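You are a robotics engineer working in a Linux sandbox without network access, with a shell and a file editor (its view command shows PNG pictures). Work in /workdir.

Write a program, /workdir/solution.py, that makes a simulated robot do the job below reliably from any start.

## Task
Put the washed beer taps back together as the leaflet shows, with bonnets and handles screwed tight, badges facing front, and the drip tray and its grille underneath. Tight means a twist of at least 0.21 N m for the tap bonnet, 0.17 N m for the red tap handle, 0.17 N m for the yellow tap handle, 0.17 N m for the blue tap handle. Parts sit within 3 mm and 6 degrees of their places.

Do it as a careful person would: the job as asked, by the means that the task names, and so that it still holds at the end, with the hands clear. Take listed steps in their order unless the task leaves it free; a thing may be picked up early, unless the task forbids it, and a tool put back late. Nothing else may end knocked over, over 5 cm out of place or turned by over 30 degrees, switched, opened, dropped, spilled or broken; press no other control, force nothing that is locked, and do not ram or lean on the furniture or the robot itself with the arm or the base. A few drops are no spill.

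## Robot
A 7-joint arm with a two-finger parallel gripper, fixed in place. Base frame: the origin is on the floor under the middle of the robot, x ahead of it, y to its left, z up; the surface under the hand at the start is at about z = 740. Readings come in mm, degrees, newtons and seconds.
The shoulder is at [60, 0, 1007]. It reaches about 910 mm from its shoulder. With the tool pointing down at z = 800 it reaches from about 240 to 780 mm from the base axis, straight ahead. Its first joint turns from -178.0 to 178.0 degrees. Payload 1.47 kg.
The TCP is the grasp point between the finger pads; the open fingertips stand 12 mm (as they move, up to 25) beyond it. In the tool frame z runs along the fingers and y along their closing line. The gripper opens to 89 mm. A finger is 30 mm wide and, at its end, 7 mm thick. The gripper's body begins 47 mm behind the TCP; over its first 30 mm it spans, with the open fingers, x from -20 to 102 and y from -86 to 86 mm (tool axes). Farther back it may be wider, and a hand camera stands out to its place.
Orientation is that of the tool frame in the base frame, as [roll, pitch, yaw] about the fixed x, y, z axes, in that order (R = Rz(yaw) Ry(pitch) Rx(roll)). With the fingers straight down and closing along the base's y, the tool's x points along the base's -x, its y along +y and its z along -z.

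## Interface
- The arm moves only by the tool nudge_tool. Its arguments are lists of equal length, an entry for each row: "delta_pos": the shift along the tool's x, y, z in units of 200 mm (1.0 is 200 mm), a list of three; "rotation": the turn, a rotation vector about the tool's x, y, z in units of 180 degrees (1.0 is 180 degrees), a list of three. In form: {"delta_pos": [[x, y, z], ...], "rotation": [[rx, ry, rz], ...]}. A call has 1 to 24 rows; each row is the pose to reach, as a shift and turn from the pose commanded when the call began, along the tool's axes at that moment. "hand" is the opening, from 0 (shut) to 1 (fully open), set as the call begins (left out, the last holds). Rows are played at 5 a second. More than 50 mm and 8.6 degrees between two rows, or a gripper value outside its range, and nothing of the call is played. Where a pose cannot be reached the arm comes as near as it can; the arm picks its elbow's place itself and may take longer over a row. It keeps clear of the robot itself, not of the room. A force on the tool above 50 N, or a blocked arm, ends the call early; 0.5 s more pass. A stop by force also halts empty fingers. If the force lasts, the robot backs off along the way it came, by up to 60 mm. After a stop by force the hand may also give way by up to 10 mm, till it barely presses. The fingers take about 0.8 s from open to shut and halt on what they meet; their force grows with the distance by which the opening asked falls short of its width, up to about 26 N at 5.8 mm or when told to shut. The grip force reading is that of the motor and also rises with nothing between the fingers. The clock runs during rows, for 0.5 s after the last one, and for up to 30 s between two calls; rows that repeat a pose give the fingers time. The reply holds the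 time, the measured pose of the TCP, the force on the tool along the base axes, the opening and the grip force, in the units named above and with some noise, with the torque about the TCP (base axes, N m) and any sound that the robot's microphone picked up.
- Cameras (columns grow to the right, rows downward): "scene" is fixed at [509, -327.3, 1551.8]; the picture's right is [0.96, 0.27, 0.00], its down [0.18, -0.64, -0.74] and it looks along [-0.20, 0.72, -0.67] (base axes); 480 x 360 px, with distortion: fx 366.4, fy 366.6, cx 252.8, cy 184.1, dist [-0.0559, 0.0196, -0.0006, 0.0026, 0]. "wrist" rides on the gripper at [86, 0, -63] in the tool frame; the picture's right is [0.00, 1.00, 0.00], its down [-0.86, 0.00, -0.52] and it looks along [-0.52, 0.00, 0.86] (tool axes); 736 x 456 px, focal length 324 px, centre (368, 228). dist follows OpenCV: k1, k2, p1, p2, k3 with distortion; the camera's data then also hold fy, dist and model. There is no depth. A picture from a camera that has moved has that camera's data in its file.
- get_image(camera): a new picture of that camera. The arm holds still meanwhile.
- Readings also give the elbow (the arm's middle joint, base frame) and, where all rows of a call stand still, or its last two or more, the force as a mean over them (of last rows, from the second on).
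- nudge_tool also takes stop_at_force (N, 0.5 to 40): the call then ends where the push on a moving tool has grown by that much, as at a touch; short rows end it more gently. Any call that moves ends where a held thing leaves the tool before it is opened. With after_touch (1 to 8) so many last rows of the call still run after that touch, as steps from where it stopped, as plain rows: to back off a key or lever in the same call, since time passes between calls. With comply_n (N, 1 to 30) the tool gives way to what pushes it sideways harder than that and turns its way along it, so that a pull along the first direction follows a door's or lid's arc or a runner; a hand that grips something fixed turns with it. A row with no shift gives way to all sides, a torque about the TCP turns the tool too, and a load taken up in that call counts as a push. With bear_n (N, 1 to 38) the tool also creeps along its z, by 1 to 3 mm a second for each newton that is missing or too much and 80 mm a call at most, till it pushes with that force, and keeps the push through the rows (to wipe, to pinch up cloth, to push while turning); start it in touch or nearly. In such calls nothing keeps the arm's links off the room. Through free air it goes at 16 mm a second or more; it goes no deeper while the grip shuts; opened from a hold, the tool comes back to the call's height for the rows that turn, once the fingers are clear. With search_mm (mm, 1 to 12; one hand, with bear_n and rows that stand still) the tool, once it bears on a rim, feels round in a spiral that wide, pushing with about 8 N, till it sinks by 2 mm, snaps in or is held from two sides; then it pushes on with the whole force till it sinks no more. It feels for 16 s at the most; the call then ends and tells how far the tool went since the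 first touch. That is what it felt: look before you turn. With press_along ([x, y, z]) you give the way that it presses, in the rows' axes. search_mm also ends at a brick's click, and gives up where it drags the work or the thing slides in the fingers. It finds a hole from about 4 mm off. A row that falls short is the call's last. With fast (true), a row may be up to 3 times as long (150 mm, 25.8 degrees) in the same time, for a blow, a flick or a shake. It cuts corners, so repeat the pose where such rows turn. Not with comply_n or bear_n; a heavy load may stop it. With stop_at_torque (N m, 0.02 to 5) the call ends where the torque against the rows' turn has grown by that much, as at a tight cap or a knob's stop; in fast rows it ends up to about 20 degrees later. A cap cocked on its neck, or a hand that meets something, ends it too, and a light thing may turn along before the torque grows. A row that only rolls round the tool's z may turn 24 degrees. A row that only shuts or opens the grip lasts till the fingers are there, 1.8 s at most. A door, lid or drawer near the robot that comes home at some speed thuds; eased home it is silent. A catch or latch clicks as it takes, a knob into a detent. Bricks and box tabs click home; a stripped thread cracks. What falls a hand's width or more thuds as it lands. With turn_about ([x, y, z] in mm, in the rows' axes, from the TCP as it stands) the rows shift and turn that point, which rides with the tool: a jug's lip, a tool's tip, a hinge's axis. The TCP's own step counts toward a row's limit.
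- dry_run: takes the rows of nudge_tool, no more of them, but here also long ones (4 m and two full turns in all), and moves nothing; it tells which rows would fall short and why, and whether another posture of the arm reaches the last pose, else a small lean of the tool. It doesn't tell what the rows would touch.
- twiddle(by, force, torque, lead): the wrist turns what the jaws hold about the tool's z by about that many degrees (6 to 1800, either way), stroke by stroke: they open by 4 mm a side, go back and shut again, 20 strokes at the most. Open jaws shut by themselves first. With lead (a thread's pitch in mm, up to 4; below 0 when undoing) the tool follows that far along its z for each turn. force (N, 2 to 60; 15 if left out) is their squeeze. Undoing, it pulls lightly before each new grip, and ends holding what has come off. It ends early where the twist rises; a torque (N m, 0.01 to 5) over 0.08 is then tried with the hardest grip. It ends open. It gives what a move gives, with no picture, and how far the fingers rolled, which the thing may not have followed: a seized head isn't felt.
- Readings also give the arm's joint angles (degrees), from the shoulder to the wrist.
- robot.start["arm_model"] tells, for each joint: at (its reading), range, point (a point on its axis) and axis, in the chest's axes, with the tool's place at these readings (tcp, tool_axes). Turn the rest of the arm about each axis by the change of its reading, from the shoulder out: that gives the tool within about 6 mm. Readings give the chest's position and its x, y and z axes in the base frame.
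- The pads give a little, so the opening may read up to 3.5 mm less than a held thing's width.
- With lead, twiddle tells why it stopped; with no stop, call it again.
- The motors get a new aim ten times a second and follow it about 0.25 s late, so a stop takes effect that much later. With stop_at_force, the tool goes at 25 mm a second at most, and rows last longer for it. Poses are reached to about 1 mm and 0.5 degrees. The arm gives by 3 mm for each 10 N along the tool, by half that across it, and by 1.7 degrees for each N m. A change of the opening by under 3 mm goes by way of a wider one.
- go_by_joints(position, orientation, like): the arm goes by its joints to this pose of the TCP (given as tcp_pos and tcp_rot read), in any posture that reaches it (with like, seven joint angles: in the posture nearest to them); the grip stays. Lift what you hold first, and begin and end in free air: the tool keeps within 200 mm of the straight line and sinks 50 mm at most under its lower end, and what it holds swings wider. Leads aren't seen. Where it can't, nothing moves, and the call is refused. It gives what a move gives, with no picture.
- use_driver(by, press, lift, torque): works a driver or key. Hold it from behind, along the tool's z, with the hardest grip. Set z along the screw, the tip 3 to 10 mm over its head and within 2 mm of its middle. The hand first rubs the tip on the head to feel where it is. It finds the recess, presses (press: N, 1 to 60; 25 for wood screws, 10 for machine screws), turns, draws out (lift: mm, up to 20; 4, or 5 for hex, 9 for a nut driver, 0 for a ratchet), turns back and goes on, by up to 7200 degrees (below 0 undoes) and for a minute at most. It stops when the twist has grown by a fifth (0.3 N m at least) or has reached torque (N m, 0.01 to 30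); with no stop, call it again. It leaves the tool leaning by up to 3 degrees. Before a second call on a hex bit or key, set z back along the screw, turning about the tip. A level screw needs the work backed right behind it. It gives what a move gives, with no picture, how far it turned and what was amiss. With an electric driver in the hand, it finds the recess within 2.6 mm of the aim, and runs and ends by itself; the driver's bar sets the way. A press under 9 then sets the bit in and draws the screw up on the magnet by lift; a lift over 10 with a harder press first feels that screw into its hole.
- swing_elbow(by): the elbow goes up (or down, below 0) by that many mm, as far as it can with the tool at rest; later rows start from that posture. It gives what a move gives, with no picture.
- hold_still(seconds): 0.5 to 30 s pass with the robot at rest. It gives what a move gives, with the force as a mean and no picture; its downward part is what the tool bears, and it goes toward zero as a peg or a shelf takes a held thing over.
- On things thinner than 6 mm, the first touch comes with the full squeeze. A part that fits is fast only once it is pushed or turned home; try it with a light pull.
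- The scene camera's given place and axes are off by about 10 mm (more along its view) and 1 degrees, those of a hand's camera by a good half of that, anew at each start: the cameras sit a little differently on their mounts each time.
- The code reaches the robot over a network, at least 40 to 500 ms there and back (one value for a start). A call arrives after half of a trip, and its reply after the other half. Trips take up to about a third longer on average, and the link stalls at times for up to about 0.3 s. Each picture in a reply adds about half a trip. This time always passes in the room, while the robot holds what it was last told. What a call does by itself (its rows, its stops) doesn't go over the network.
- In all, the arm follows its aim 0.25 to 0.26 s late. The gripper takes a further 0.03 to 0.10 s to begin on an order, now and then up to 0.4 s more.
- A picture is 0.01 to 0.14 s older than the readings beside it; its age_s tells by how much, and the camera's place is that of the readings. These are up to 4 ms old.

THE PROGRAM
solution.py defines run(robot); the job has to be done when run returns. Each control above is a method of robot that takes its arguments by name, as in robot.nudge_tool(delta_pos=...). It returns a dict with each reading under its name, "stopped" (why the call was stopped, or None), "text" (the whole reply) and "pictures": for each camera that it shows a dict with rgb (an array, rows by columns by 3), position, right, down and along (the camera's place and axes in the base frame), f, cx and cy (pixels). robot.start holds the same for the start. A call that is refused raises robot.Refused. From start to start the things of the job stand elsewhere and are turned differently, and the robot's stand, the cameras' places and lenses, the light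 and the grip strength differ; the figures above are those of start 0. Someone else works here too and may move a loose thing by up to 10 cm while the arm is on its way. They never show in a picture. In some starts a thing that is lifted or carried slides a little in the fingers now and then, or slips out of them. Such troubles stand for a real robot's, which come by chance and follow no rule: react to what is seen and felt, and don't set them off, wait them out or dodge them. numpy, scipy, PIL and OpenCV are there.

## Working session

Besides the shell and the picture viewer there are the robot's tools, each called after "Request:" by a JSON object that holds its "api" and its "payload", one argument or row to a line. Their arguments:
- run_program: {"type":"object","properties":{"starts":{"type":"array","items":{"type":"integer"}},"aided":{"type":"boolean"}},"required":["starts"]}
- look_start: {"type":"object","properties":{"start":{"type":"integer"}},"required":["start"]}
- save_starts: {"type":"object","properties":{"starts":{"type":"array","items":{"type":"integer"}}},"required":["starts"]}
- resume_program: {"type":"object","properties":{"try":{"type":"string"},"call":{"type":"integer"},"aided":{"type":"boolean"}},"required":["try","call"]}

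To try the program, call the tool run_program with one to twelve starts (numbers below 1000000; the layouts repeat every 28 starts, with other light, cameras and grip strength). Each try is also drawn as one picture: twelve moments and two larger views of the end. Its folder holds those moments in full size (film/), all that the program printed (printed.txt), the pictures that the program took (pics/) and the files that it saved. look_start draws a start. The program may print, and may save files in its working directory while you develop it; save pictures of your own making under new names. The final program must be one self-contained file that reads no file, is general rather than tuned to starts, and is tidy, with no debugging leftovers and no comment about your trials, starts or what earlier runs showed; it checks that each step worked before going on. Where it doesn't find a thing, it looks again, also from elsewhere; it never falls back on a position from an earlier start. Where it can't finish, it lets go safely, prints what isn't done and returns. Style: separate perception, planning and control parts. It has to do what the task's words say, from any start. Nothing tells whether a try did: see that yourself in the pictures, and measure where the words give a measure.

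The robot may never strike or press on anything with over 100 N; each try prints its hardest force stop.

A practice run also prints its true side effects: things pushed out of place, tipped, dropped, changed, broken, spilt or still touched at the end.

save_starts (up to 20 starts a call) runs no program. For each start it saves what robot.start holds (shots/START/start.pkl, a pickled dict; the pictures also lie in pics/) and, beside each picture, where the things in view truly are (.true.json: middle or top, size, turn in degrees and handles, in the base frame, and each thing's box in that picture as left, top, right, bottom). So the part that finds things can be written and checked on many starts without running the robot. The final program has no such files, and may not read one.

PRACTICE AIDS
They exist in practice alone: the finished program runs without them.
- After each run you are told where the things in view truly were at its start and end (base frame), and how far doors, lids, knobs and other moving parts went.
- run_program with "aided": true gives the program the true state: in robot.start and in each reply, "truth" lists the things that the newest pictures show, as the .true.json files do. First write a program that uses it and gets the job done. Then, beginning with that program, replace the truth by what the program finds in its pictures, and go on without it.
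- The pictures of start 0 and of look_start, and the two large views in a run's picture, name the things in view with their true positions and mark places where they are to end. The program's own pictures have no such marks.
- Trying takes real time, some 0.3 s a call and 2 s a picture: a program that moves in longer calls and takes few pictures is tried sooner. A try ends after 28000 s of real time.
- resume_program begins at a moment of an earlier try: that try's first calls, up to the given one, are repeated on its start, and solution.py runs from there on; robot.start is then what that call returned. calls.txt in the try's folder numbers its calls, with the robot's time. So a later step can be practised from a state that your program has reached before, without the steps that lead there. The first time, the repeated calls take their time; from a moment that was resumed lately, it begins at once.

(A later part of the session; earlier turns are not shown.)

Request:
{"api": "run_program", "payload": {
  "starts": [1022,1023,1024,1025,1026,1027,1028,1029,1030,1031,1032,1033],
  "aided": false
}}

```text
start 1022: the program ran to its end; ended at 1098 s after 450 calls; force stops 0; side effects: none; picture: runs/042_start1022/film.png
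truly, at the start (base frame, mm): ball washer middle [420.0, -190.0, 745.0], turned 125.0 degrees; seal ring middle [630.0, -280.0, 744.0], turned -36.0 degrees; brass collar middle [393.0, -247.0, 746.0], turned 141.0 degrees; red badge middle [618.0, 359.0, 785.0], turned -101.0 degrees; ball washer middle [734.0, -331.0, 745.0], turned -43.0 degrees; seal ring middle [419.0, -302.0, 744.0], turned 95.0 degrees; brass collar middle [747.0, -13.0, 746.0], turned 143.0 degrees; yellow badge middle [697.0, 343.0, 785.0], turned -101.0 degrees; ball washer middle [586.0, -307.0, 745.0], turned 156.0 degrees; seal ring middle [438.0, -104.0, 744.0], turned 136.0 degrees; brass collar middle [482.0, -149.0, 746.0], turned 43.0 degrees; blue badge middle [540.0, 374.0, 785.0], turned -101.0 degrees; drip tray middle [436.0, 60.0, 752.0], turned -96.0 degrees; drip grille middle [707.0, -183.0, 751.0], turned -93.0 degrees; tap bonnet middle [571.0, -120.0, 755.0], turned -161.0 degrees; red tap handle middle [544.0, 251.0, 796.0], turned 81.0 degrees
truly, at the end (base frame, mm): brass collar middle [604.0, -11.0, 977.0], turned 140.0 degrees; red badge middle [675.0, 141.0, 993.0], turned -89.0 degrees; brass collar middle [603.0, 141.0, 977.0], turned 131.0 degrees; yellow badge middle [675.0, 66.0, 993.0], turned -90.0 degrees; brass collar middle [603.0, 65.0, 977.0], turned 38.0 degrees; blue badge middle [675.0, -10.0, 993.0], turned -90.0 degrees; drip tray middle [569.0, 65.0, 757.0], turned -90.0 degrees; drip grille middle [569.0, 65.0, 770.0], turned -90.0 degrees; tap bonnet middle [603.0, 141.0, 956.0], turned -131.0 degrees; red tap handle middle [603.0, 141.0, 1025.0], turned 76.0 degrees; tap bonnet middle [603.0, 65.0, 956.0], turned -169.0 degrees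; yellow tap handle middle [603.0, 65.0, 1025.0], turned 77.0 degrees; tap bonnet middle [603.0, -11.0, 956.0], turned 117.0 degrees; blue tap handle middle [603.0, -11.0, 1025.0], turned 60.0 degrees; handle rest middle [544.0, 251.0, 754.0], turned -99.0 degrees; badge rest middle [617.0, 359.0, 750.0], turned -11.0 degrees
All parts are in place, and the bonnets and handles are tight.

start 1023: the program ran to its end; ended at 1093 s after 476 calls; force stops 0; side effects: none; picture: runs/042_start1023/film.png
truly, at the start (base frame, mm): ball washer middle [516.0, 253.0, 745.0], turned 29.0 degrees; seal ring middle [484.0, 442.0, 744.0], turned -64.0 degrees; brass collar middle [632.0, 284.0, 746.0], turned -127.0 degrees; red badge middle [154.0, 728.0, 785.0], turned -52.0 degrees; ball washer middle [373.0, 357.0, 745.0], turned 146.0 degrees; seal ring middle [422.0, 312.0, 744.0], turned -76.0 degrees; brass collar middle [440.0, 183.0, 746.0], turned 35.0 degrees; yellow badge middle [217.0, 777.0, 785.0], turned -52.0 degrees; ball washer middle [661.0, 229.0, 745.0], turned -18.0 degrees; seal ring middle [543.0, 312.0, 744.0], turned -41.0 degrees; brass collar middle [549.0, 153.0, 746.0], turned 38.0 degrees; blue badge middle [90.0, 679.0, 785.0], turned -52.0 degrees; drip tray middle [246.0, 436.0, 752.0], turned -36.0 degrees; drip grille middle [633.0, 444.0, 751.0], turned -46.0 degrees; tap bonnet middle [481.0, 343.0, 755.0], turned 123.0 degrees; red tap handle middle [196.0, 626.0, 796.0], turned 136.0 degrees
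truly, at the end (base frame, mm): brass collar middle [434.0, 490.0, 977.0], turned -125.0 degrees; red badge middle [377.0, 648.0, 993.0], turned -45.0 degrees; brass collar middle [380.0, 543.0, 977.0], turned 34.0 degrees; yellow badge middle [431.0, 594.0, 993.0], turned -45.0 degrees; brass collar middle [327.0, 597.0, 977.0], turned 33.0 degrees; blue badge middle [485.0, 540.0, 993.0], turned -45.0 degrees; drip tray middle [357.0, 518.0, 757.0], turned -45.0 degrees; drip grille middle [355.0, 519.0, 770.0], turned -45.0 degrees; tap bonnet middle [434.0, 489.0, 956.0], turned 116.0 degrees; red tap handle middle [327.0, 597.0, 1025.0], turned 92.0 degrees; tap bonnet middle [327.0, 597.0, 956.0], turned 160.0 degrees; yellow tap handle middle [380.0, 543.0, 1025.0], turned 115.0 degrees; tap bonnet middle [380.0, 543.0, 956.0], turned 88.0 degrees; blue tap handle middle [434.0, 489.0, 1025.0], turned 92.0 degrees; handle rest middle [196.0, 626.0, 754.0], turned -44.0 degrees; badge rest middle [154.0, 728.0, 750.0], turned 38.0 degrees
Setback with the washer (yellow): it is no longer where it was.
All parts are in place, and the bonnets and handles are tight.

start 1024: the program ran to its end; ended at 999 s after 471 calls; force stops 0; side effects: none; picture: runs/042_start1024/film.png
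truly, at the start (base frame, mm): ball washer middle [94.0, 477.0, 745.0], turned -50.0 degrees; seal ring middle [322.0, 301.0, 744.0], turned -111.0 degrees; brass collar middle [284.0, 251.0, 746.0], turned -156.0 degrees; red badge middle [71.0, 730.0, 785.0], turned -43.0 degrees; ball washer middle [544.0, 196.0, 745.0], turned -149.0 degrees; seal ring middle [398.0, 432.0, 744.0], turned 58.0 degrees; brass collar middle [214.0, 289.0, 746.0], turned -140.0 degrees; yellow badge middle [125.0, 788.0, 785.0], turned -43.0 degrees; ball washer middle [420.0, 163.0, 745.0], turned 57.0 degrees; seal ring middle [598.0, 288.0, 744.0], turned -110.0 degrees; brass collar middle [544.0, 305.0, 746.0], turned 132.0 degrees; blue badge middle [17.0, 671.0, 785.0], turned -43.0 degrees; drip tray middle [227.0, 409.0, 752.0], turned -42.0 degrees; drip grille middle [551.0, 427.0, 751.0], turned -44.0 degrees; tap bonnet middle [411.0, 374.0, 755.0], turned 142.0 degrees; red tap handle middle [128.0, 646.0, 796.0], turned 137.0 degrees
truly, at the end (base frame, mm): brass collar middle [363.0, 489.0, 977.0], turned -158.0 degrees; red badge middle [307.0, 648.0, 993.0], turned -45.0 degrees; brass collar middle [310.0, 542.0, 977.0], turned -141.0 degrees; yellow badge middle [360.0, 594.0, 993.0], turned -45.0 degrees; brass collar middle [256.0, 596.0, 977.0], turned 131.0 degrees; blue badge middle [415.0, 540.0, 993.0], turned -45.0 degrees; drip tray middle [286.0, 519.0, 757.0], turned -45.0 degrees; drip grille middle [286.0, 519.0, 770.0], turned -45.0 degrees; tap bonnet middle [256.0, 597.0, 956.0], turned -139.0 degrees; red tap handle middle [256.0, 597.0, 1025.0], turned 122.0 degrees; tap bonnet middle [363.0, 489.0, 956.0], turned -42.0 degrees; yellow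 tap handle middle [310.0, 543.0, 1025.0], turned 145.0 degrees; tap bonnet middle [310.0, 543.0, 956.0], turned -175.0 degrees; blue tap handle middle [363.0, 489.0, 1025.0], turned 118.0 degrees; handle rest middle [128.0, 646.0, 754.0], turned -43.0 degrees; badge rest middle [71.0, 729.0, 750.0], turned 47.0 degrees
Setback with the seal (blue): it slipped out of the fingers.
All parts are in place, and the bonnets and handles are tight.

start 1025: the program ran to its end; ended at 1123 s after 455 calls; force stops 0; side effects: none; picture: runs/042_start1025/film.png
truly, at the start (base frame, mm): ball washer middle [575.0, 156.0, 745.0], turned -44.0 degrees; seal ring middle [389.0, 381.0, 744.0], turned 47.0 degrees; brass collar middle [417.0, 350.0, 746.0], turned -137.0 degrees; red badge middle [88.0, 752.0, 785.0], turned -40.0 degrees; ball washer middle [448.0, 136.0, 745.0], turned 75.0 degrees; seal ring middle [335.0, 251.0, 744.0], turned 91.0 degrees; brass collar middle [408.0, 174.0, 746.0], turned -126.0 degrees; yellow badge middle [140.0, 813.0, 785.0], turned -40.0 degrees; ball washer middle [542.0, 342.0, 745.0], turned -81.0 degrees; seal ring middle [392.0, 243.0, 744.0], turned -120.0 degrees; brass collar middle [427.0, 216.0, 746.0], turned -2.0 degrees; blue badge middle [36.0, 690.0, 785.0], turned -40.0 degrees; drip tray middle [238.0, 409.0, 752.0], turned -47.0 degrees; drip grille middle [585.0, 414.0, 751.0], turned -43.0 degrees; tap bonnet middle [458.0, 413.0, 755.0], turned 133.0 degrees; red tap handle middle [192.0, 676.0, 796.0], turned 125.0 degrees
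truly, at the end (base frame, mm): brass collar middle [256.0, 597.0, 977.0], turned -136.0 degrees; red badge middle [307.0, 648.0, 993.0], turned -44.0 degrees; brass collar middle [310.0, 543.0, 977.0], turned -131.0 degrees; yellow badge middle [360.0, 594.0, 993.0], turned -45.0 degrees; brass collar middle [364.0, 490.0, 977.0], turned -6.0 degrees; blue badge middle [414.0, 541.0, 993.0], turned -45.0 degrees; drip tray middle [286.0, 519.0, 757.0], turned -45.0 degrees; drip grille middle [286.0, 518.0, 770.0], turned -45.0 degrees; tap bonnet middle [256.0, 597.0, 956.0], turned -153.0 degrees; red tap handle middle [256.0, 597.0, 1025.0], turned 115.0 degrees; tap bonnet middle [363.0, 489.0, 956.0], turned 168.0 degrees; yellow tap handle middle [310.0, 543.0, 1025.0], turned 69.0 degrees; tap bonnet middle [310.0, 543.0, 956.0], turned -107.0 degrees; blue tap handle middle [363.0, 489.0, 1025.0], turned -52.0 degrees; handle rest middle [192.0, 676.0, 754.0], turned -55.0 degrees; badge rest middle [88.0, 750.0, 750.0], turned 50.0 degrees
All parts are in place, and the bonnets and handles are tight.

start 1026: the program ran to its end; ended at 931 s after 445 calls; force stops 0; side effects: none; picture: runs/042_start1026/film.png
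truly, at the start (base frame, mm): ball washer middle [630.0, -226.0, 745.0], turned 118.0 degrees; seal ring middle [446.0, -125.0, 744.0], turned 87.0 degrees; brass collar middle [499.0, -216.0, 746.0], turned 138.0 degrees; red badge middle [572.0, 351.0, 785.0], turned -83.0 degrees; ball washer middle [571.0, -97.0, 745.0], turned 142.0 degrees; seal ring middle [531.0, -339.0, 744.0], turned 124.0 degrees; brass collar middle [507.0, -282.0, 746.0], turned 4.0 degrees; yellow badge middle [652.0, 360.0, 785.0], turned -83.0 degrees; ball washer middle [412.0, -200.0, 745.0], turned -77.0 degrees; seal ring middle [565.0, -270.0, 744.0], turned -42.0 degrees; brass collar middle [754.0, -62.0, 746.0], turned 178.0 degrees; blue badge middle [493.0, 341.0, 785.0], turned -83.0 degrees; drip tray middle [462.0, 19.0, 752.0], turned -92.0 degrees; drip grille middle [723.0, -223.0, 751.0], turned -92.0 degrees; tap bonnet middle [630.0, -129.0, 755.0], turned -89.0 degrees; red tap handle middle [511.0, 257.0, 796.0], turned 85.0 degrees
truly, at the end (base frame, mm): brass collar middle [603.0, 66.0, 977.0], turned 134.0 degrees; red badge middle [675.0, 142.0, 993.0], turned -89.0 degrees; brass collar middle [604.0, -10.0, 977.0], turned 2.0 degrees; yellow badge middle [675.0, 65.0, 993.0], turned -90.0 degrees; brass collar middle [603.0, 142.0, 977.0], turned -178.0 degrees; blue badge middle [675.0, -10.0, 993.0], turned -89.0 degrees; drip tray middle [569.0, 65.0, 757.0], turned -90.0 degrees; drip grille middle [569.0, 66.0, 770.0], turned -90.0 degrees; tap bonnet middle [603.0, 141.0, 956.0], turned -28.0 degrees; red tap handle middle [603.0, 141.0, 1025.0], turned 84.0 degrees; tap bonnet middle [603.0, 65.0, 956.0], turned -171.0 degrees; yellow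 tap handle middle [603.0, 65.0, 1025.0], turned 78.0 degrees; tap bonnet middle [603.0, -11.0, 956.0], turned 126.0 degrees; blue tap handle middle [603.0, -11.0, 1025.0], turned 70.0 degrees; handle rest middle [511.0, 257.0, 754.0], turned -95.0 degrees; badge rest middle [572.0, 351.0, 750.0], turned 7.0 degrees
All parts are in place, and the bonnets and handles are tight.

start 1027: the program ran to its end; ended at 1014 s after 493 calls; force stops 0; side effects: none; picture: runs/042_start1027/film.png
truly, at the start (base frame, mm): ball washer middle [510.0, 205.0, 745.0], turned 63.0 degrees; seal ring middle [582.0, 224.0, 744.0], turned -88.0 degrees; brass collar middle [247.0, 232.0, 746.0], turned 126.0 degrees; red badge middle [117.0, 676.0, 785.0], turned -29.0 degrees; ball washer middle [402.0, 183.0, 745.0], turned -27.0 degrees; seal ring middle [454.0, 122.0, 744.0], turned 142.0 degrees; brass collar middle [644.0, 196.0, 746.0], turned 175.0 degrees; yellow badge middle [156.0, 746.0, 785.0], turned -29.0 degrees; ball washer middle [305.0, 180.0, 745.0], turned -150.0 degrees; seal ring middle [304.0, 275.0, 744.0], turned -67.0 degrees; brass collar middle [507.0, 130.0, 746.0], turned 28.0 degrees; blue badge middle [78.0, 606.0, 785.0], turned -29.0 degrees; drip tray middle [211.0, 377.0, 752.0], turned -47.0 degrees; drip grille middle [555.0, 367.0, 751.0], turned -42.0 degrees; tap bonnet middle [412.0, 322.0, 755.0], turned 131.0 degrees; red tap handle middle [119.0, 495.0, 796.0], turned -24.0 degrees
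truly, at the end (base frame, mm): brass collar middle [363.0, 419.0, 977.0], turned 129.0 degrees; red badge middle [307.0, 577.0, 993.0], turned -44.0 degrees; brass collar middle [310.0, 473.0, 977.0], turned 177.0 degrees; yellow badge middle [360.0, 524.0, 993.0], turned -45.0 degrees; brass collar middle [256.0, 526.0, 977.0], turned 27.0 degrees; blue badge middle [415.0, 469.0, 993.0], turned -45.0 degrees; drip tray middle [286.0, 448.0, 757.0], turned -45.0 degrees; drip grille middle [284.0, 448.0, 770.0], turned -45.0 degrees; tap bonnet middle [256.0, 526.0, 956.0], turned 165.0 degrees; red tap handle middle [256.0, 526.0, 1025.0], turned -25.0 degrees; tap bonnet middle [310.0, 472.0, 956.0], turned 93.0 degrees; yellow tap handle middle [310.0, 472.0, 1025.0], turned 127.0 degrees; tap bonnet middle [363.0, 419.0, 956.0], turned 3.0 degrees; blue tap handle middle [363.0, 419.0, 1025.0], turned 109.0 degrees; handle rest middle [125.0, 517.0, 754.0], turned -46.0 degrees; badge rest middle [117.0, 676.0, 750.0], turned 61.0 degrees
Setback with the washer (blue): it is no longer where it was.
All parts are in place, and the bonnets and handles are tight.

start 1028: the program ran to its end; ended at 1297 s after 663 calls; force stops 0; side effects: none; picture: runs/042_start1028/film.png
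truly, at the start (base frame, mm): ball washer middle [696.0, 305.0, 745.0], turned -47.0 degrees; seal ring middle [586.0, 137.0, 744.0], turned 49.0 degrees; brass collar middle [649.0, 146.0, 746.0], turned 132.0 degrees; red badge middle [311.0, 717.0, 785.0], turned -47.0 degrees; ball washer middle [673.0, 188.0, 745.0], turned 7.0 degrees; seal ring middle [556.0, 375.0, 744.0], turned -59.0 degrees; brass collar middle [503.0, 187.0, 746.0], turned -36.0 degrees; yellow badge middle [369.0, 772.0, 785.0], turned -47.0 degrees; ball washer middle [582.0, 348.0, 745.0], turned -143.0 degrees; seal ring middle [557.0, 210.0, 744.0], turned -136.0 degrees; brass collar middle [614.0, 188.0, 746.0], turned 38.0 degrees; blue badge middle [252.0, 663.0, 785.0], turned -47.0 degrees; drip tray middle [383.0, 383.0, 752.0], turned -48.0 degrees; drip grille middle [750.0, 369.0, 751.0], turned -43.0 degrees; tap bonnet middle [604.0, 396.0, 755.0], turned 154.0 degrees; red tap handle middle [295.0, 554.0, 796.0], turned 128.0 degrees
truly, at the end (base frame, mm): brass collar middle [541.0, 454.0, 977.0], turned 135.0 degrees; red badge middle [484.0, 613.0, 993.0], turned -44.0 degrees; seal ring middle [433.0, 562.0, 964.0], turned -143.0 degrees; brass collar middle [486.0, 508.0, 977.0], turned -27.0 degrees; yellow badge middle [537.0, 559.0, 993.0], turned -44.0 degrees; ball washer middle [433.0, 562.0, 955.0], turned -126.0 degrees; brass collar middle [544.0, 126.0, 746.0], turned 34.0 degrees; blue badge middle [591.0, 505.0, 993.0], turned -45.0 degrees; drip tray middle [445.0, 465.0, 757.0], turned -42.0 degrees; drip grille middle [750.0, 369.0, 751.0], turned -43.0 degrees; tap bonnet middle [418.0, 571.0, 760.0], turned 137.0 degrees; red tap handle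 middle [295.0, 554.0, 796.0], turned 128.0 degrees; tap bonnet middle [540.0, 454.0, 956.0], turned 144.0 degrees; yellow tap handle middle [486.0, 508.0, 1025.0], turned 165.0 degrees; tap bonnet middle [486.0, 508.0, 956.0], turned 87.0 degrees; blue tap handle middle [540.0, 454.0, 1025.0], turned -161.0 degrees
Setback with the collar (yellow): it is no longer where it was.
Setback with the bonnet (red): it slipped out of the fingers.
Setback with the bonnet (red): it is out of reach.
Setback with the bonnet (red): it is out of reach.
Setback with the tray (holder): it does not slide home in its holder.
Setback with the tray (holder): it does not slide home in its holder.
Setback with the tray (holder): it does not slide home in its holder.
Setback with the tray (holder): it does not slide home in its holder.
Setback with the tray (holder): it does not slide home in its holder.
Setback with the tray (holder): it does not slide home in its holder.
Setback with the tray (holder): it does not slide home in its holder.
Setback with the tray (holder): it does not slide home in its holder.
Setback with the tray (holder): it does not slide home in its holder.
Setback with the tray (holder): it does not slide home in its holder.
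Setback with the bonnet (red): it is out of reach.
Setback with the tray (holder): it does not slide home in its holder.
Setback with the tray (holder): it does not slide home in its holder.
Setback with the tray (holder): it does not slide home in its holder.
Setback with the tray (holder): it does not slide home in its holder.
Setback with the tray (holder): it does not slide home in its holder.
Setback with the tray (holder): it does not slide home in its holder.
Setback with the tray (holder): it does not slide home in its holder.
Setback with the tray (holder): it does not slide home in its holder.
Setback with the tray (holder): it does not slide home in its holder.
Setback with the tray (holder): it does not slide home in its holder.
Not done: the bonnet (red), because it is out of reach.
Not done: the collar (red), because a part before it is not in place.
Not done: the handle (red), because a part before it is not in place.
Not done: the tray (holder), because it does not slide home in its holder.
Not done: the grille (holder), because a part before it is not in place.

start 1029: the program ran to its end; ended at 1251 s after 500 calls; force stops 0; side effects: none; picture: runs/042_start1029/film.png
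truly, at the start (base frame, mm): ball washer middle [254.0, -405.0, 745.0], turned 25.0 degrees; seal ring middle [200.0, -519.0, 744.0], turned -17.0 degrees; brass collar middle [390.0, -274.0, 746.0], turned -29.0 degrees; red badge middle [704.0, -4.0, 785.0], turned -140.0 degrees; ball washer middle [365.0, -573.0, 745.0], turned -108.0 degrees; seal ring middle [284.0, -312.0, 744.0], turned 33.0 degrees; brass collar middle [339.0, -240.0, 746.0], turned -31.0 degrees; yellow badge middle [755.0, -66.0, 785.0], turned -140.0 degrees; ball washer middle [317.0, -426.0, 745.0], turned 170.0 degrees; seal ring middle [317.0, -548.0, 744.0], turned 51.0 degrees; brass collar middle [629.0, -444.0, 746.0], turned 73.0 degrees; blue badge middle [652.0, 57.0, 785.0], turned -140.0 degrees; drip tray middle [503.0, -152.0, 752.0], turned -138.0 degrees; drip grille middle [508.0, -543.0, 751.0], turned -128.0 degrees; tap bonnet middle [401.0, -386.0, 755.0], turned 16.0 degrees; red tap handle middle [700.0, -127.0, 796.0], turned 45.0 degrees
truly, at the end (base frame, mm): brass collar middle [525.0, -329.0, 977.0], turned -25.0 degrees; red badge middle [683.0, -272.0, 993.0], turned -135.0 degrees; brass collar middle [578.0, -275.0, 977.0], turned -30.0 degrees; yellow badge middle [630.0, -325.0, 993.0], turned -135.0 degrees; brass collar middle [632.0, -221.0, 977.0], turned 68.0 degrees; blue badge middle [576.0, -379.0, 993.0], turned -136.0 degrees; drip tray middle [554.0, -251.0, 757.0], turned -135.0 degrees; drip grille middle [555.0, -250.0, 770.0], turned -135.0 degrees; tap bonnet middle [525.0, -328.0, 956.0], turned 17.0 degrees; red tap handle middle [632.0, -221.0, 1025.0], turned 46.0 degrees; tap bonnet middle [632.0, -221.0, 956.0], turned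 -15.0 degrees; yellow tap handle middle [578.0, -274.0, 1025.0], turned 69.0 degrees; tap bonnet middle [578.0, -274.0, 956.0], turned 122.0 degrees; blue tap handle middle [525.0, -328.0, 1025.0], turned 31.0 degrees; handle rest middle [699.0, -127.0, 754.0], turned -135.0 degrees; badge rest middle [703.0, -4.0, 750.0], turned -51.0 degrees
Setback with the washer (yellow): it is no longer where it was.
All parts are in place, and the bonnets and handles are tight.

start 1030: the program ran to its end; ended at 1008 s after 455 calls; force stops 0; side effects: none; picture: runs/042_start1030/film.png
truly, at the start (base frame, mm): ball washer middle [600.0, -181.0, 745.0], turned -158.0 degrees; seal ring middle [499.0, -229.0, 744.0], turned 90.0 degrees; brass collar middle [527.0, -106.0, 746.0], turned -98.0 degrees; red badge middle [521.0, 410.0, 785.0], turned -86.0 degrees; ball washer middle [457.0, -109.0, 745.0], turned 0.0 degrees; seal ring middle [453.0, -64.0, 744.0], turned -13.0 degrees; brass collar middle [457.0, -154.0, 746.0], turned -6.0 degrees; yellow badge middle [601.0, 416.0, 785.0], turned -86.0 degrees; ball washer middle [413.0, -205.0, 745.0], turned -162.0 degrees; seal ring middle [510.0, -59.0, 744.0], turned -31.0 degrees; brass collar middle [413.0, -280.0, 746.0], turned 110.0 degrees; blue badge middle [441.0, 405.0, 785.0], turned -86.0 degrees; drip tray middle [438.0, 115.0, 752.0], turned -97.0 degrees; drip grille middle [704.0, -128.0, 751.0], turned -89.0 degrees; tap bonnet middle [579.0, -32.0, 755.0], turned 92.0 degrees; red tap handle middle [468.0, 317.0, 796.0], turned 86.0 degrees
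truly, at the end (base frame, mm): brass collar middle [603.0, 115.0, 977.0], turned -92.0 degrees; red badge middle [675.0, 192.0, 993.0], turned -89.0 degrees; brass collar middle [603.0, 39.0, 977.0], turned -1.0 degrees; yellow badge middle [675.0, 116.0, 993.0], turned -90.0 degrees; brass collar middle [603.0, 192.0, 977.0], turned 99.0 degrees; blue badge middle [675.0, 39.0, 993.0], turned -90.0 degrees; drip tray middle [569.0, 116.0, 757.0], turned -90.0 degrees; drip grille middle [568.0, 116.0, 770.0], turned -90.0 degrees; tap bonnet middle [603.0, 191.0, 956.0], turned 4.0 degrees; red tap handle middle [603.0, 191.0, 1025.0], turned 77.0 degrees; tap bonnet middle [603.0, 39.0, 956.0], turned 101.0 degrees; yellow tap handle middle [603.0, 115.0, 1025.0], turned 78.0 degrees; tap bonnet middle [603.0, 115.0, 956.0], turned 122.0 degrees; blue tap handle middle [603.0, 39.0, 1025.0], turned 62.0 degrees; handle rest middle [468.0, 316.0, 754.0], turned -94.0 degrees; badge rest middle [520.0, 410.0, 750.0], turned 4.0 degrees
All parts are in place, and the bonnets and handles are tight.

start 1031: the program ran to its end; ended at 2881 s after 1303 calls; force stops 0; side effects: tap handle is still touched; picture: runs/042_start1031/film.png
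truly, at the start (base frame, mm): ball washer middle [61.0, -623.0, 745.0], turned -54.0 degrees; seal ring middle [284.0, -555.0, 744.0], turned 42.0 degrees; brass collar middle [304.0, -518.0, 746.0], turned 66.0 degrees; red badge middle [641.0, -191.0, 785.0], turned -134.0 degrees; ball washer middle [236.0, -599.0, 745.0], turned -48.0 degrees; seal ring middle [128.0, -691.0, 744.0], turned 159.0 degrees; brass collar middle [341.0, -578.0, 746.0], turned -47.0 degrees; yellow badge middle [698.0, -247.0, 785.0], turned -134.0 degrees; ball washer middle [184.0, -639.0, 745.0], turned -125.0 degrees; seal ring middle [217.0, -517.0, 744.0], turned 110.0 degrees; blue badge middle [583.0, -136.0, 785.0], turned -134.0 degrees; drip tray middle [396.0, -370.0, 752.0], turned -144.0 degrees; drip grille middle [376.0, -778.0, 751.0], turned -134.0 degrees; tap bonnet middle [398.0, -596.0, 755.0], turned 41.0 degrees; red tap handle middle [556.0, -286.0, 796.0], turned 50.0 degrees; tap bonnet middle [281.0, -632.0, 755.0], turned 71.0 degrees
truly, at the end (base frame, mm): brass collar middle [454.0, -541.0, 977.0], turned 39.0 degrees; red badge middle [612.0, -483.0, 993.0], turned -135.0 degrees; brass collar middle [507.0, -487.0, 977.0], turned -45.0 degrees; yellow badge middle [558.0, -538.0, 993.0], turned -134.0 degrees; brass collar middle [562.0, -433.0, 977.0], turned 89.0 degrees; blue badge middle [505.0, -591.0, 993.0], turned -136.0 degrees; drip tray middle [483.0, -463.0, 757.0], turned -135.0 degrees; drip grille middle [483.0, -462.0, 770.0], turned -135.0 degrees; tap bonnet middle [561.0, -433.0, 956.0], turned 35.0 degrees; red tap handle middle [561.0, -433.0, 1025.0], turned 42.0 degrees; tap bonnet middle [454.0, -540.0, 956.0],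 turned 84.0 degrees; yellow tap handle middle [508.0, -486.0, 1025.0], turned 34.0 degrees; tap bonnet middle [508.0, -486.0, 956.0], turned -131.0 degrees; blue tap handle middle [96.0, -10.0, 182.0], turned -17.0 degrees; handle rest middle [556.0, -286.0, 754.0], turned -130.0 degrees; badge rest middle [640.0, -192.0, 750.0], turned -44.0 degrees
Setback with the handle (blue): it slipped out of the fingers.
Setback with the handle (blue): it slipped out of the fingers.
Setback with the handle (blue): it slipped out of the fingers.
Setback with the handle (blue): it slipped out of the fingers.
Setback with the handle (blue): it slipped out of the fingers.
Setback with the handle (blue): it slipped out of the fingers.
Setback with the handle (blue): it slipped out of the fingers.
Setback with the handle (blue): it slipped out of the fingers.
Setback with the handle (blue): it slipped out of the fingers.
Setback with the handle (blue): it slipped out of the fingers.
Setback with the handle (blue): it is nowhere to be seen.
Not done: the handle (blue), because it is nowhere to be seen.

start 1032: the program ran to its end; ended at 1085 s after 977 calls; force stops 0; side effects: none; picture: runs/042_start1032/film.png
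truly, at the start (base frame, mm): ball washer middle [308.0, 231.0, 745.0], turned 0.0 degrees; seal ring middle [480.0, 349.0, 744.0], turned -70.0 degrees; brass collar middle [359.0, 384.0, 746.0], turned -11.0 degrees; red badge middle [79.0, 690.0, 785.0], turned -53.0 degrees; ball washer middle [454.0, 484.0, 745.0], turned -82.0 degrees; seal ring middle [266.0, 378.0, 744.0], turned 135.0 degrees; yellow badge middle [143.0, 738.0, 785.0], turned -53.0 degrees; ball washer middle [372.0, 140.0, 745.0], turned 146.0 degrees; seal ring middle [539.0, 206.0, 744.0], turned -52.0 degrees; brass collar middle [447.0, 132.0, 746.0], turned -42.0 degrees; blue badge middle [16.0, 642.0, 785.0], turned -53.0 degrees; drip tray middle [170.0, 373.0, 752.0], turned -48.0 degrees; drip grille middle [541.0, 387.0, 751.0], turned -45.0 degrees; tap bonnet middle [347.0, 318.0, 755.0], turned 136.0 degrees; red tap handle middle [81.0, 545.0, 796.0], turned 131.0 degrees; tap bonnet middle [423.0, 379.0, 755.0], turned 109.0 degrees
truly, at the end (base frame, mm): brass collar middle [275.0, 508.0, 977.0], turned -105.0 degrees; red badge middle [271.0, 613.0, 993.0], turned -45.0 degrees; ball washer middle [454.0, 484.0, 745.0], turned -82.0 degrees; seal ring middle [266.0, 378.0, 744.0], turned 135.0 degrees; yellow badge middle [325.0, 559.0, 993.0], turned -45.0 degrees; brass collar middle [328.0, 455.0, 977.0], turned -43.0 degrees; blue badge middle [379.0, 505.0, 993.0], turned -45.0 degrees; drip tray middle [170.0, 373.0, 752.0], turned -48.0 degrees; drip grille middle [541.0, 387.0, 751.0], turned -45.0 degrees; tap bonnet middle [274.0, 508.0, 956.0], turned -114.0 degrees; red tap handle middle [81.0, 545.0, 796.0], turned 131.0 degrees; tap bonnet middle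 [423.0, 379.0, 755.0], turned 109.0 degrees; yellow tap handle middle [106.0, 424.0, 767.0], turned -49.0 degrees; tap bonnet middle [328.0, 454.0, 956.0], turned -127.0 degrees; blue tap handle middle [328.0, 454.0, 1025.0], turned -35.0 degrees; handle rest middle [81.0, 545.0, 754.0], turned -49.0 degrees
 not get out of a strained posture.
Setback with the washer (red): the arm does not get out of a strained posture.
Setback with the washer (red): the arm does not get out of a strained posture.
Setback with the washer (red): the arm does not get out of a strained posture.
Setback with the handle (yellow): the arm does not get out of a strained posture.
Setback with the handle (yellow): the arm does not get out of a strained posture.
Setback with the handle (yellow): the arm does not get out of a strained posture.
Setback with the handle (yellow): the arm does not get out of a strained posture.
Setback with the handle (yellow): the arm does not get out of a strained posture.
Setback with the handle (yellow): the arm does not get out of a strained posture.
Setback with the handle (yellow): the arm does not get out of a strained posture.
Setback with the handle (yellow): the arm does not get out of a strained posture.
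Setback with the handle (yellow): the arm does not get out of a strained posture.
Setback with the handle (yellow): the arm does not get out of a strained posture.
Setback with the tray (holder): the arm does not get out of a strained posture.
Setback with the tray (holder): the arm does not get out of a strained posture.
Setback with the tray (holder): the arm does not get out of a strained posture.
Setback with the tray (holder): the arm does not get out of a strained posture.
Setback with the tray (holder): the arm does not get out of a strained posture.
Setback with the tray (holder): the arm does not get out of a strained posture.
Setback with the tray (holder): the arm does not get out of a strained posture.
Setback with the tray (holder): the arm does not get out of a strained posture.
Setback with the tray (holder): the arm does not get out of a strained posture.
Setback with the tray (holder): the arm does not get out of a strained posture.
Not done: the washer (red), because the arm does not get out of a strained posture.
Not done: the seal (red), because a part before it is not in place.
Not done: the bonnet (red), because a part before it is not in place.
Not done: the collar (red), because a part before it is not in place.
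Not done: the handle (yellow), because the arm does not get out of a strained posture.
Not done: the handle (red), because a part before it is not in place.
Not done: the tray (holder), because the arm does not get out of a strained posture.
Not done: the grille (holder), because a part before it is not in place.

start 1033: the program ran to its end; ended at 992 s after 472 calls; force stops 0; side effects: none; picture: runs/042_start1033/film.png
truly, at the start (base frame, mm): ball washer middle [478.0, 310.0, 745.0], turned -147.0 degrees; seal ring middle [336.0, 297.0, 744.0], turned 143.0 degrees; brass collar middle [416.0, 181.0, 746.0], turned -17.0 degrees; red badge middle [82.0, 629.0, 785.0], turned -47.0 degrees; ball washer middle [334.0, 240.0, 745.0], turned 147.0 degrees; seal ring middle [370.0, 164.0, 744.0], turned -174.0 degrees; brass collar middle [506.0, 564.0, 746.0], turned -18.0 degrees; yellow badge middle [141.0, 683.0, 785.0], turned -47.0 degrees; ball washer middle [626.0, 262.0, 745.0], turned 131.0 degrees; seal ring middle [417.0, 333.0, 744.0], turned 70.0 degrees; brass collar middle [534.0, 239.0, 746.0], turned -132.0 degrees; blue badge middle [24.0, 574.0, 785.0], turned -47.0 degrees; drip tray middle [226.0, 383.0, 752.0], turned -45.0 degrees; drip grille middle [609.0, 398.0, 751.0], turned -48.0 degrees; tap bonnet middle [451.0, 390.0, 755.0], turned 150.0 degrees; red tap handle middle [175.0, 597.0, 796.0], turned 134.0 degrees
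truly, at the end (base frame, mm): brass collar middle [399.0, 454.0, 977.0], turned -16.0 degrees; red badge middle [342.0, 613.0, 993.0], turned -45.0 degrees; brass collar middle [292.0, 562.0, 977.0], turned -21.0 degrees; yellow badge middle [396.0, 559.0, 993.0], turned -45.0 degrees; brass collar middle [346.0, 508.0, 977.0], turned -131.0 degrees; blue badge middle [450.0, 505.0, 993.0], turned -45.0 degrees; drip tray middle [321.0, 484.0, 757.0], turned -45.0 degrees; drip grille middle [320.0, 484.0, 770.0], turned -45.0 degrees; tap bonnet middle [291.0, 561.0, 956.0], turned -47.0 degrees; red tap handle middle [291.0, 561.0, 1025.0], turned 133.0 degrees; tap bonnet middle [399.0, 454.0, 956.0], turned -176.0 degrees; yellow tap handle middle [345.0, 508.0, 1025.0], turned 125.0 degrees; tap bonnet middle [345.0, 508.0, 956.0], turned -103.0 degrees; blue tap handle middle [399.0, 454.0, 1025.0], turned 118.0 degrees; handle rest middle [175.0, 597.0, 754.0], turned -46.0 degrees; badge rest middle [82.0, 628.0, 750.0], turned 43.0 degrees
Setback with the bonnet (blue): it is no longer where it was.
All parts are in place, and the bonnets and handles are tight.
```

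```bash
cd /workdir && ls runs/042_start1032 && cat runs/042_start1032/printed.txt | uniq -c | head -20; head -c 1500 runs/042_start1032/calls.txt; echo; grep -n "go_by_joints" runs/042_start1032/calls.txt | head -12 | cut -c1-400; ls runs/042_start1032/pics | wc -l; cat dev/p57.py | head -40
```

```text
calls.txt
film
film.png
pics
printed.txt
solution.py
      1 Setback with the handle (blue): it slipped out of the fingers.
     10 Setback with the washer (red): the arm does not get out of a strained posture.
     10 Setback with the handle (yellow): the arm does not get out of a strained posture.
     10 Setback with the tray (holder): the arm does not get out of a strained posture.
     10 Setback with the washer (red): the arm does not get out of a strained posture.
     10 Setback with the handle (yellow): the arm does not get out of a strained posture.
     10 Setback with the tray (holder): the arm does not get out of a strained posture.
      1 Not done: the washer (red), because the arm does not get out of a strained posture.
      1 Not done: the seal (red), because a part before it is not in place.
      1 Not done: the bonnet (red), because a part before it is not in place.
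      1 Not done: the collar (red), because a part before it is not in place.
      1 Not done: the handle (yellow), because the arm does not get out of a strained posture.
      1 Not done: the handle (red), because a part before it is not in place.
      1 Not done: the tray (holder), because the arm does not get out of a strained posture.
      1 Not done: the grille (holder), because a part before it is not in place.
1 1.3 s go_by_joints
2 1.4 s get_image
3 3.8 s nudge_tool
4 3.9 s get_image
5 6.7 s nudge_tool
6 6.7 s get_image
7 9.1 s nudge_tool
8 9.2 s get_image
9 11.4 s nudge_tool
10 11.5 s get_image
11 15.1 s nudge_tool
12 15.1 s get_image
13 18.9 s nudge_tool
14 19.0 s get_image
15 22.2 s nudge_tool
16 22.3 s get_image
17 25.1 s nudge_tool
18 25.2 s get_image
19 28.2 s nudge_tool
20 28.2 s get_image
21 32.4 s nudge_tool
22 32.5 s get_image
23 35.5 s nudge_tool
24 35.5 s get_image
25 54.9 s nudge_tool
26 55.9 s swing_elbow
27 58.0 s nudge_tool
28 59.5 s swing_elbow
29 59.6 s get_image
30 62.8 s nudge_tool
31 63.8 s nudge_tool
32 65.5 s nudge_tool
33 68.5 s nudge_tool
34 72.5 s nudge_tool
35 72.6 s get_image
36 74.8 s nudge_tool
37 76.2 s nudge_tool
38 77.4 s nudge_tool
39 79.2 s nudge_tool
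40 79.3 s get_image
41 80.5 s nudge_tool
42 82.2 s nudge_tool
43 83.7 s nudge_tool
44 87.0 s nudge_tool
45 87.0 s get_image
46 90.3 s nudge_tool
47 91.6 s nudge_tool
48 94.6 s nudge_tool
49 99.3 s nudge_tool
50 99.4 s get_image
51 101.2 s nudge_tool
52 103.0 s nudge_tool
53 103.0 s get_image
54 104.2 s nudge_tool
55 106.0 s nudge_tool
56 107.7 s nudge_tool
57 112.7 s nudge_tool
58 112.8 s get_image
59 116.7 s nudge_tool
60 118.4 s nudge_tool
61 121.4 s nudge_tool
62 125.8 s nudge_tool
63 125.8 s get_image
64 127.9 s nudge_tool
65 129.3 s nudge_tool
66 130.7 s nudge_tool
67 132.5 s nudge_tool
68 132.5 s get_image
69 133.7 s nudge_tool
70 135.5 s nudge_tool
71 137.2 s nudge_tool
72 141.3 s nudge_tool

1:1 1.3 s go_by_joints
92
import sys,glob,json; sys.path.insert(0,'dev')
from lib import *
run=sys.argv[1]; a,b,st=map(int,sys.argv[2:5])
fs=sorted(glob.glob(f'runs/{run}/pics/*wrist.png'))
ims=[]
for f in fs[a:b:st]:
    j=json.load(open(f[:-3]+'json'))
    ims.append(label(cv2.resize(cv2.imread(f)[...,::-1],None,fx=0.42,fy=0.42,interpolation=cv2.INTER_AREA),f"{fs.index(f)} {f.split('/')[-1][:4]} {np.round(j['position']).astype(int)}"))
save(tile(ims,5))
```

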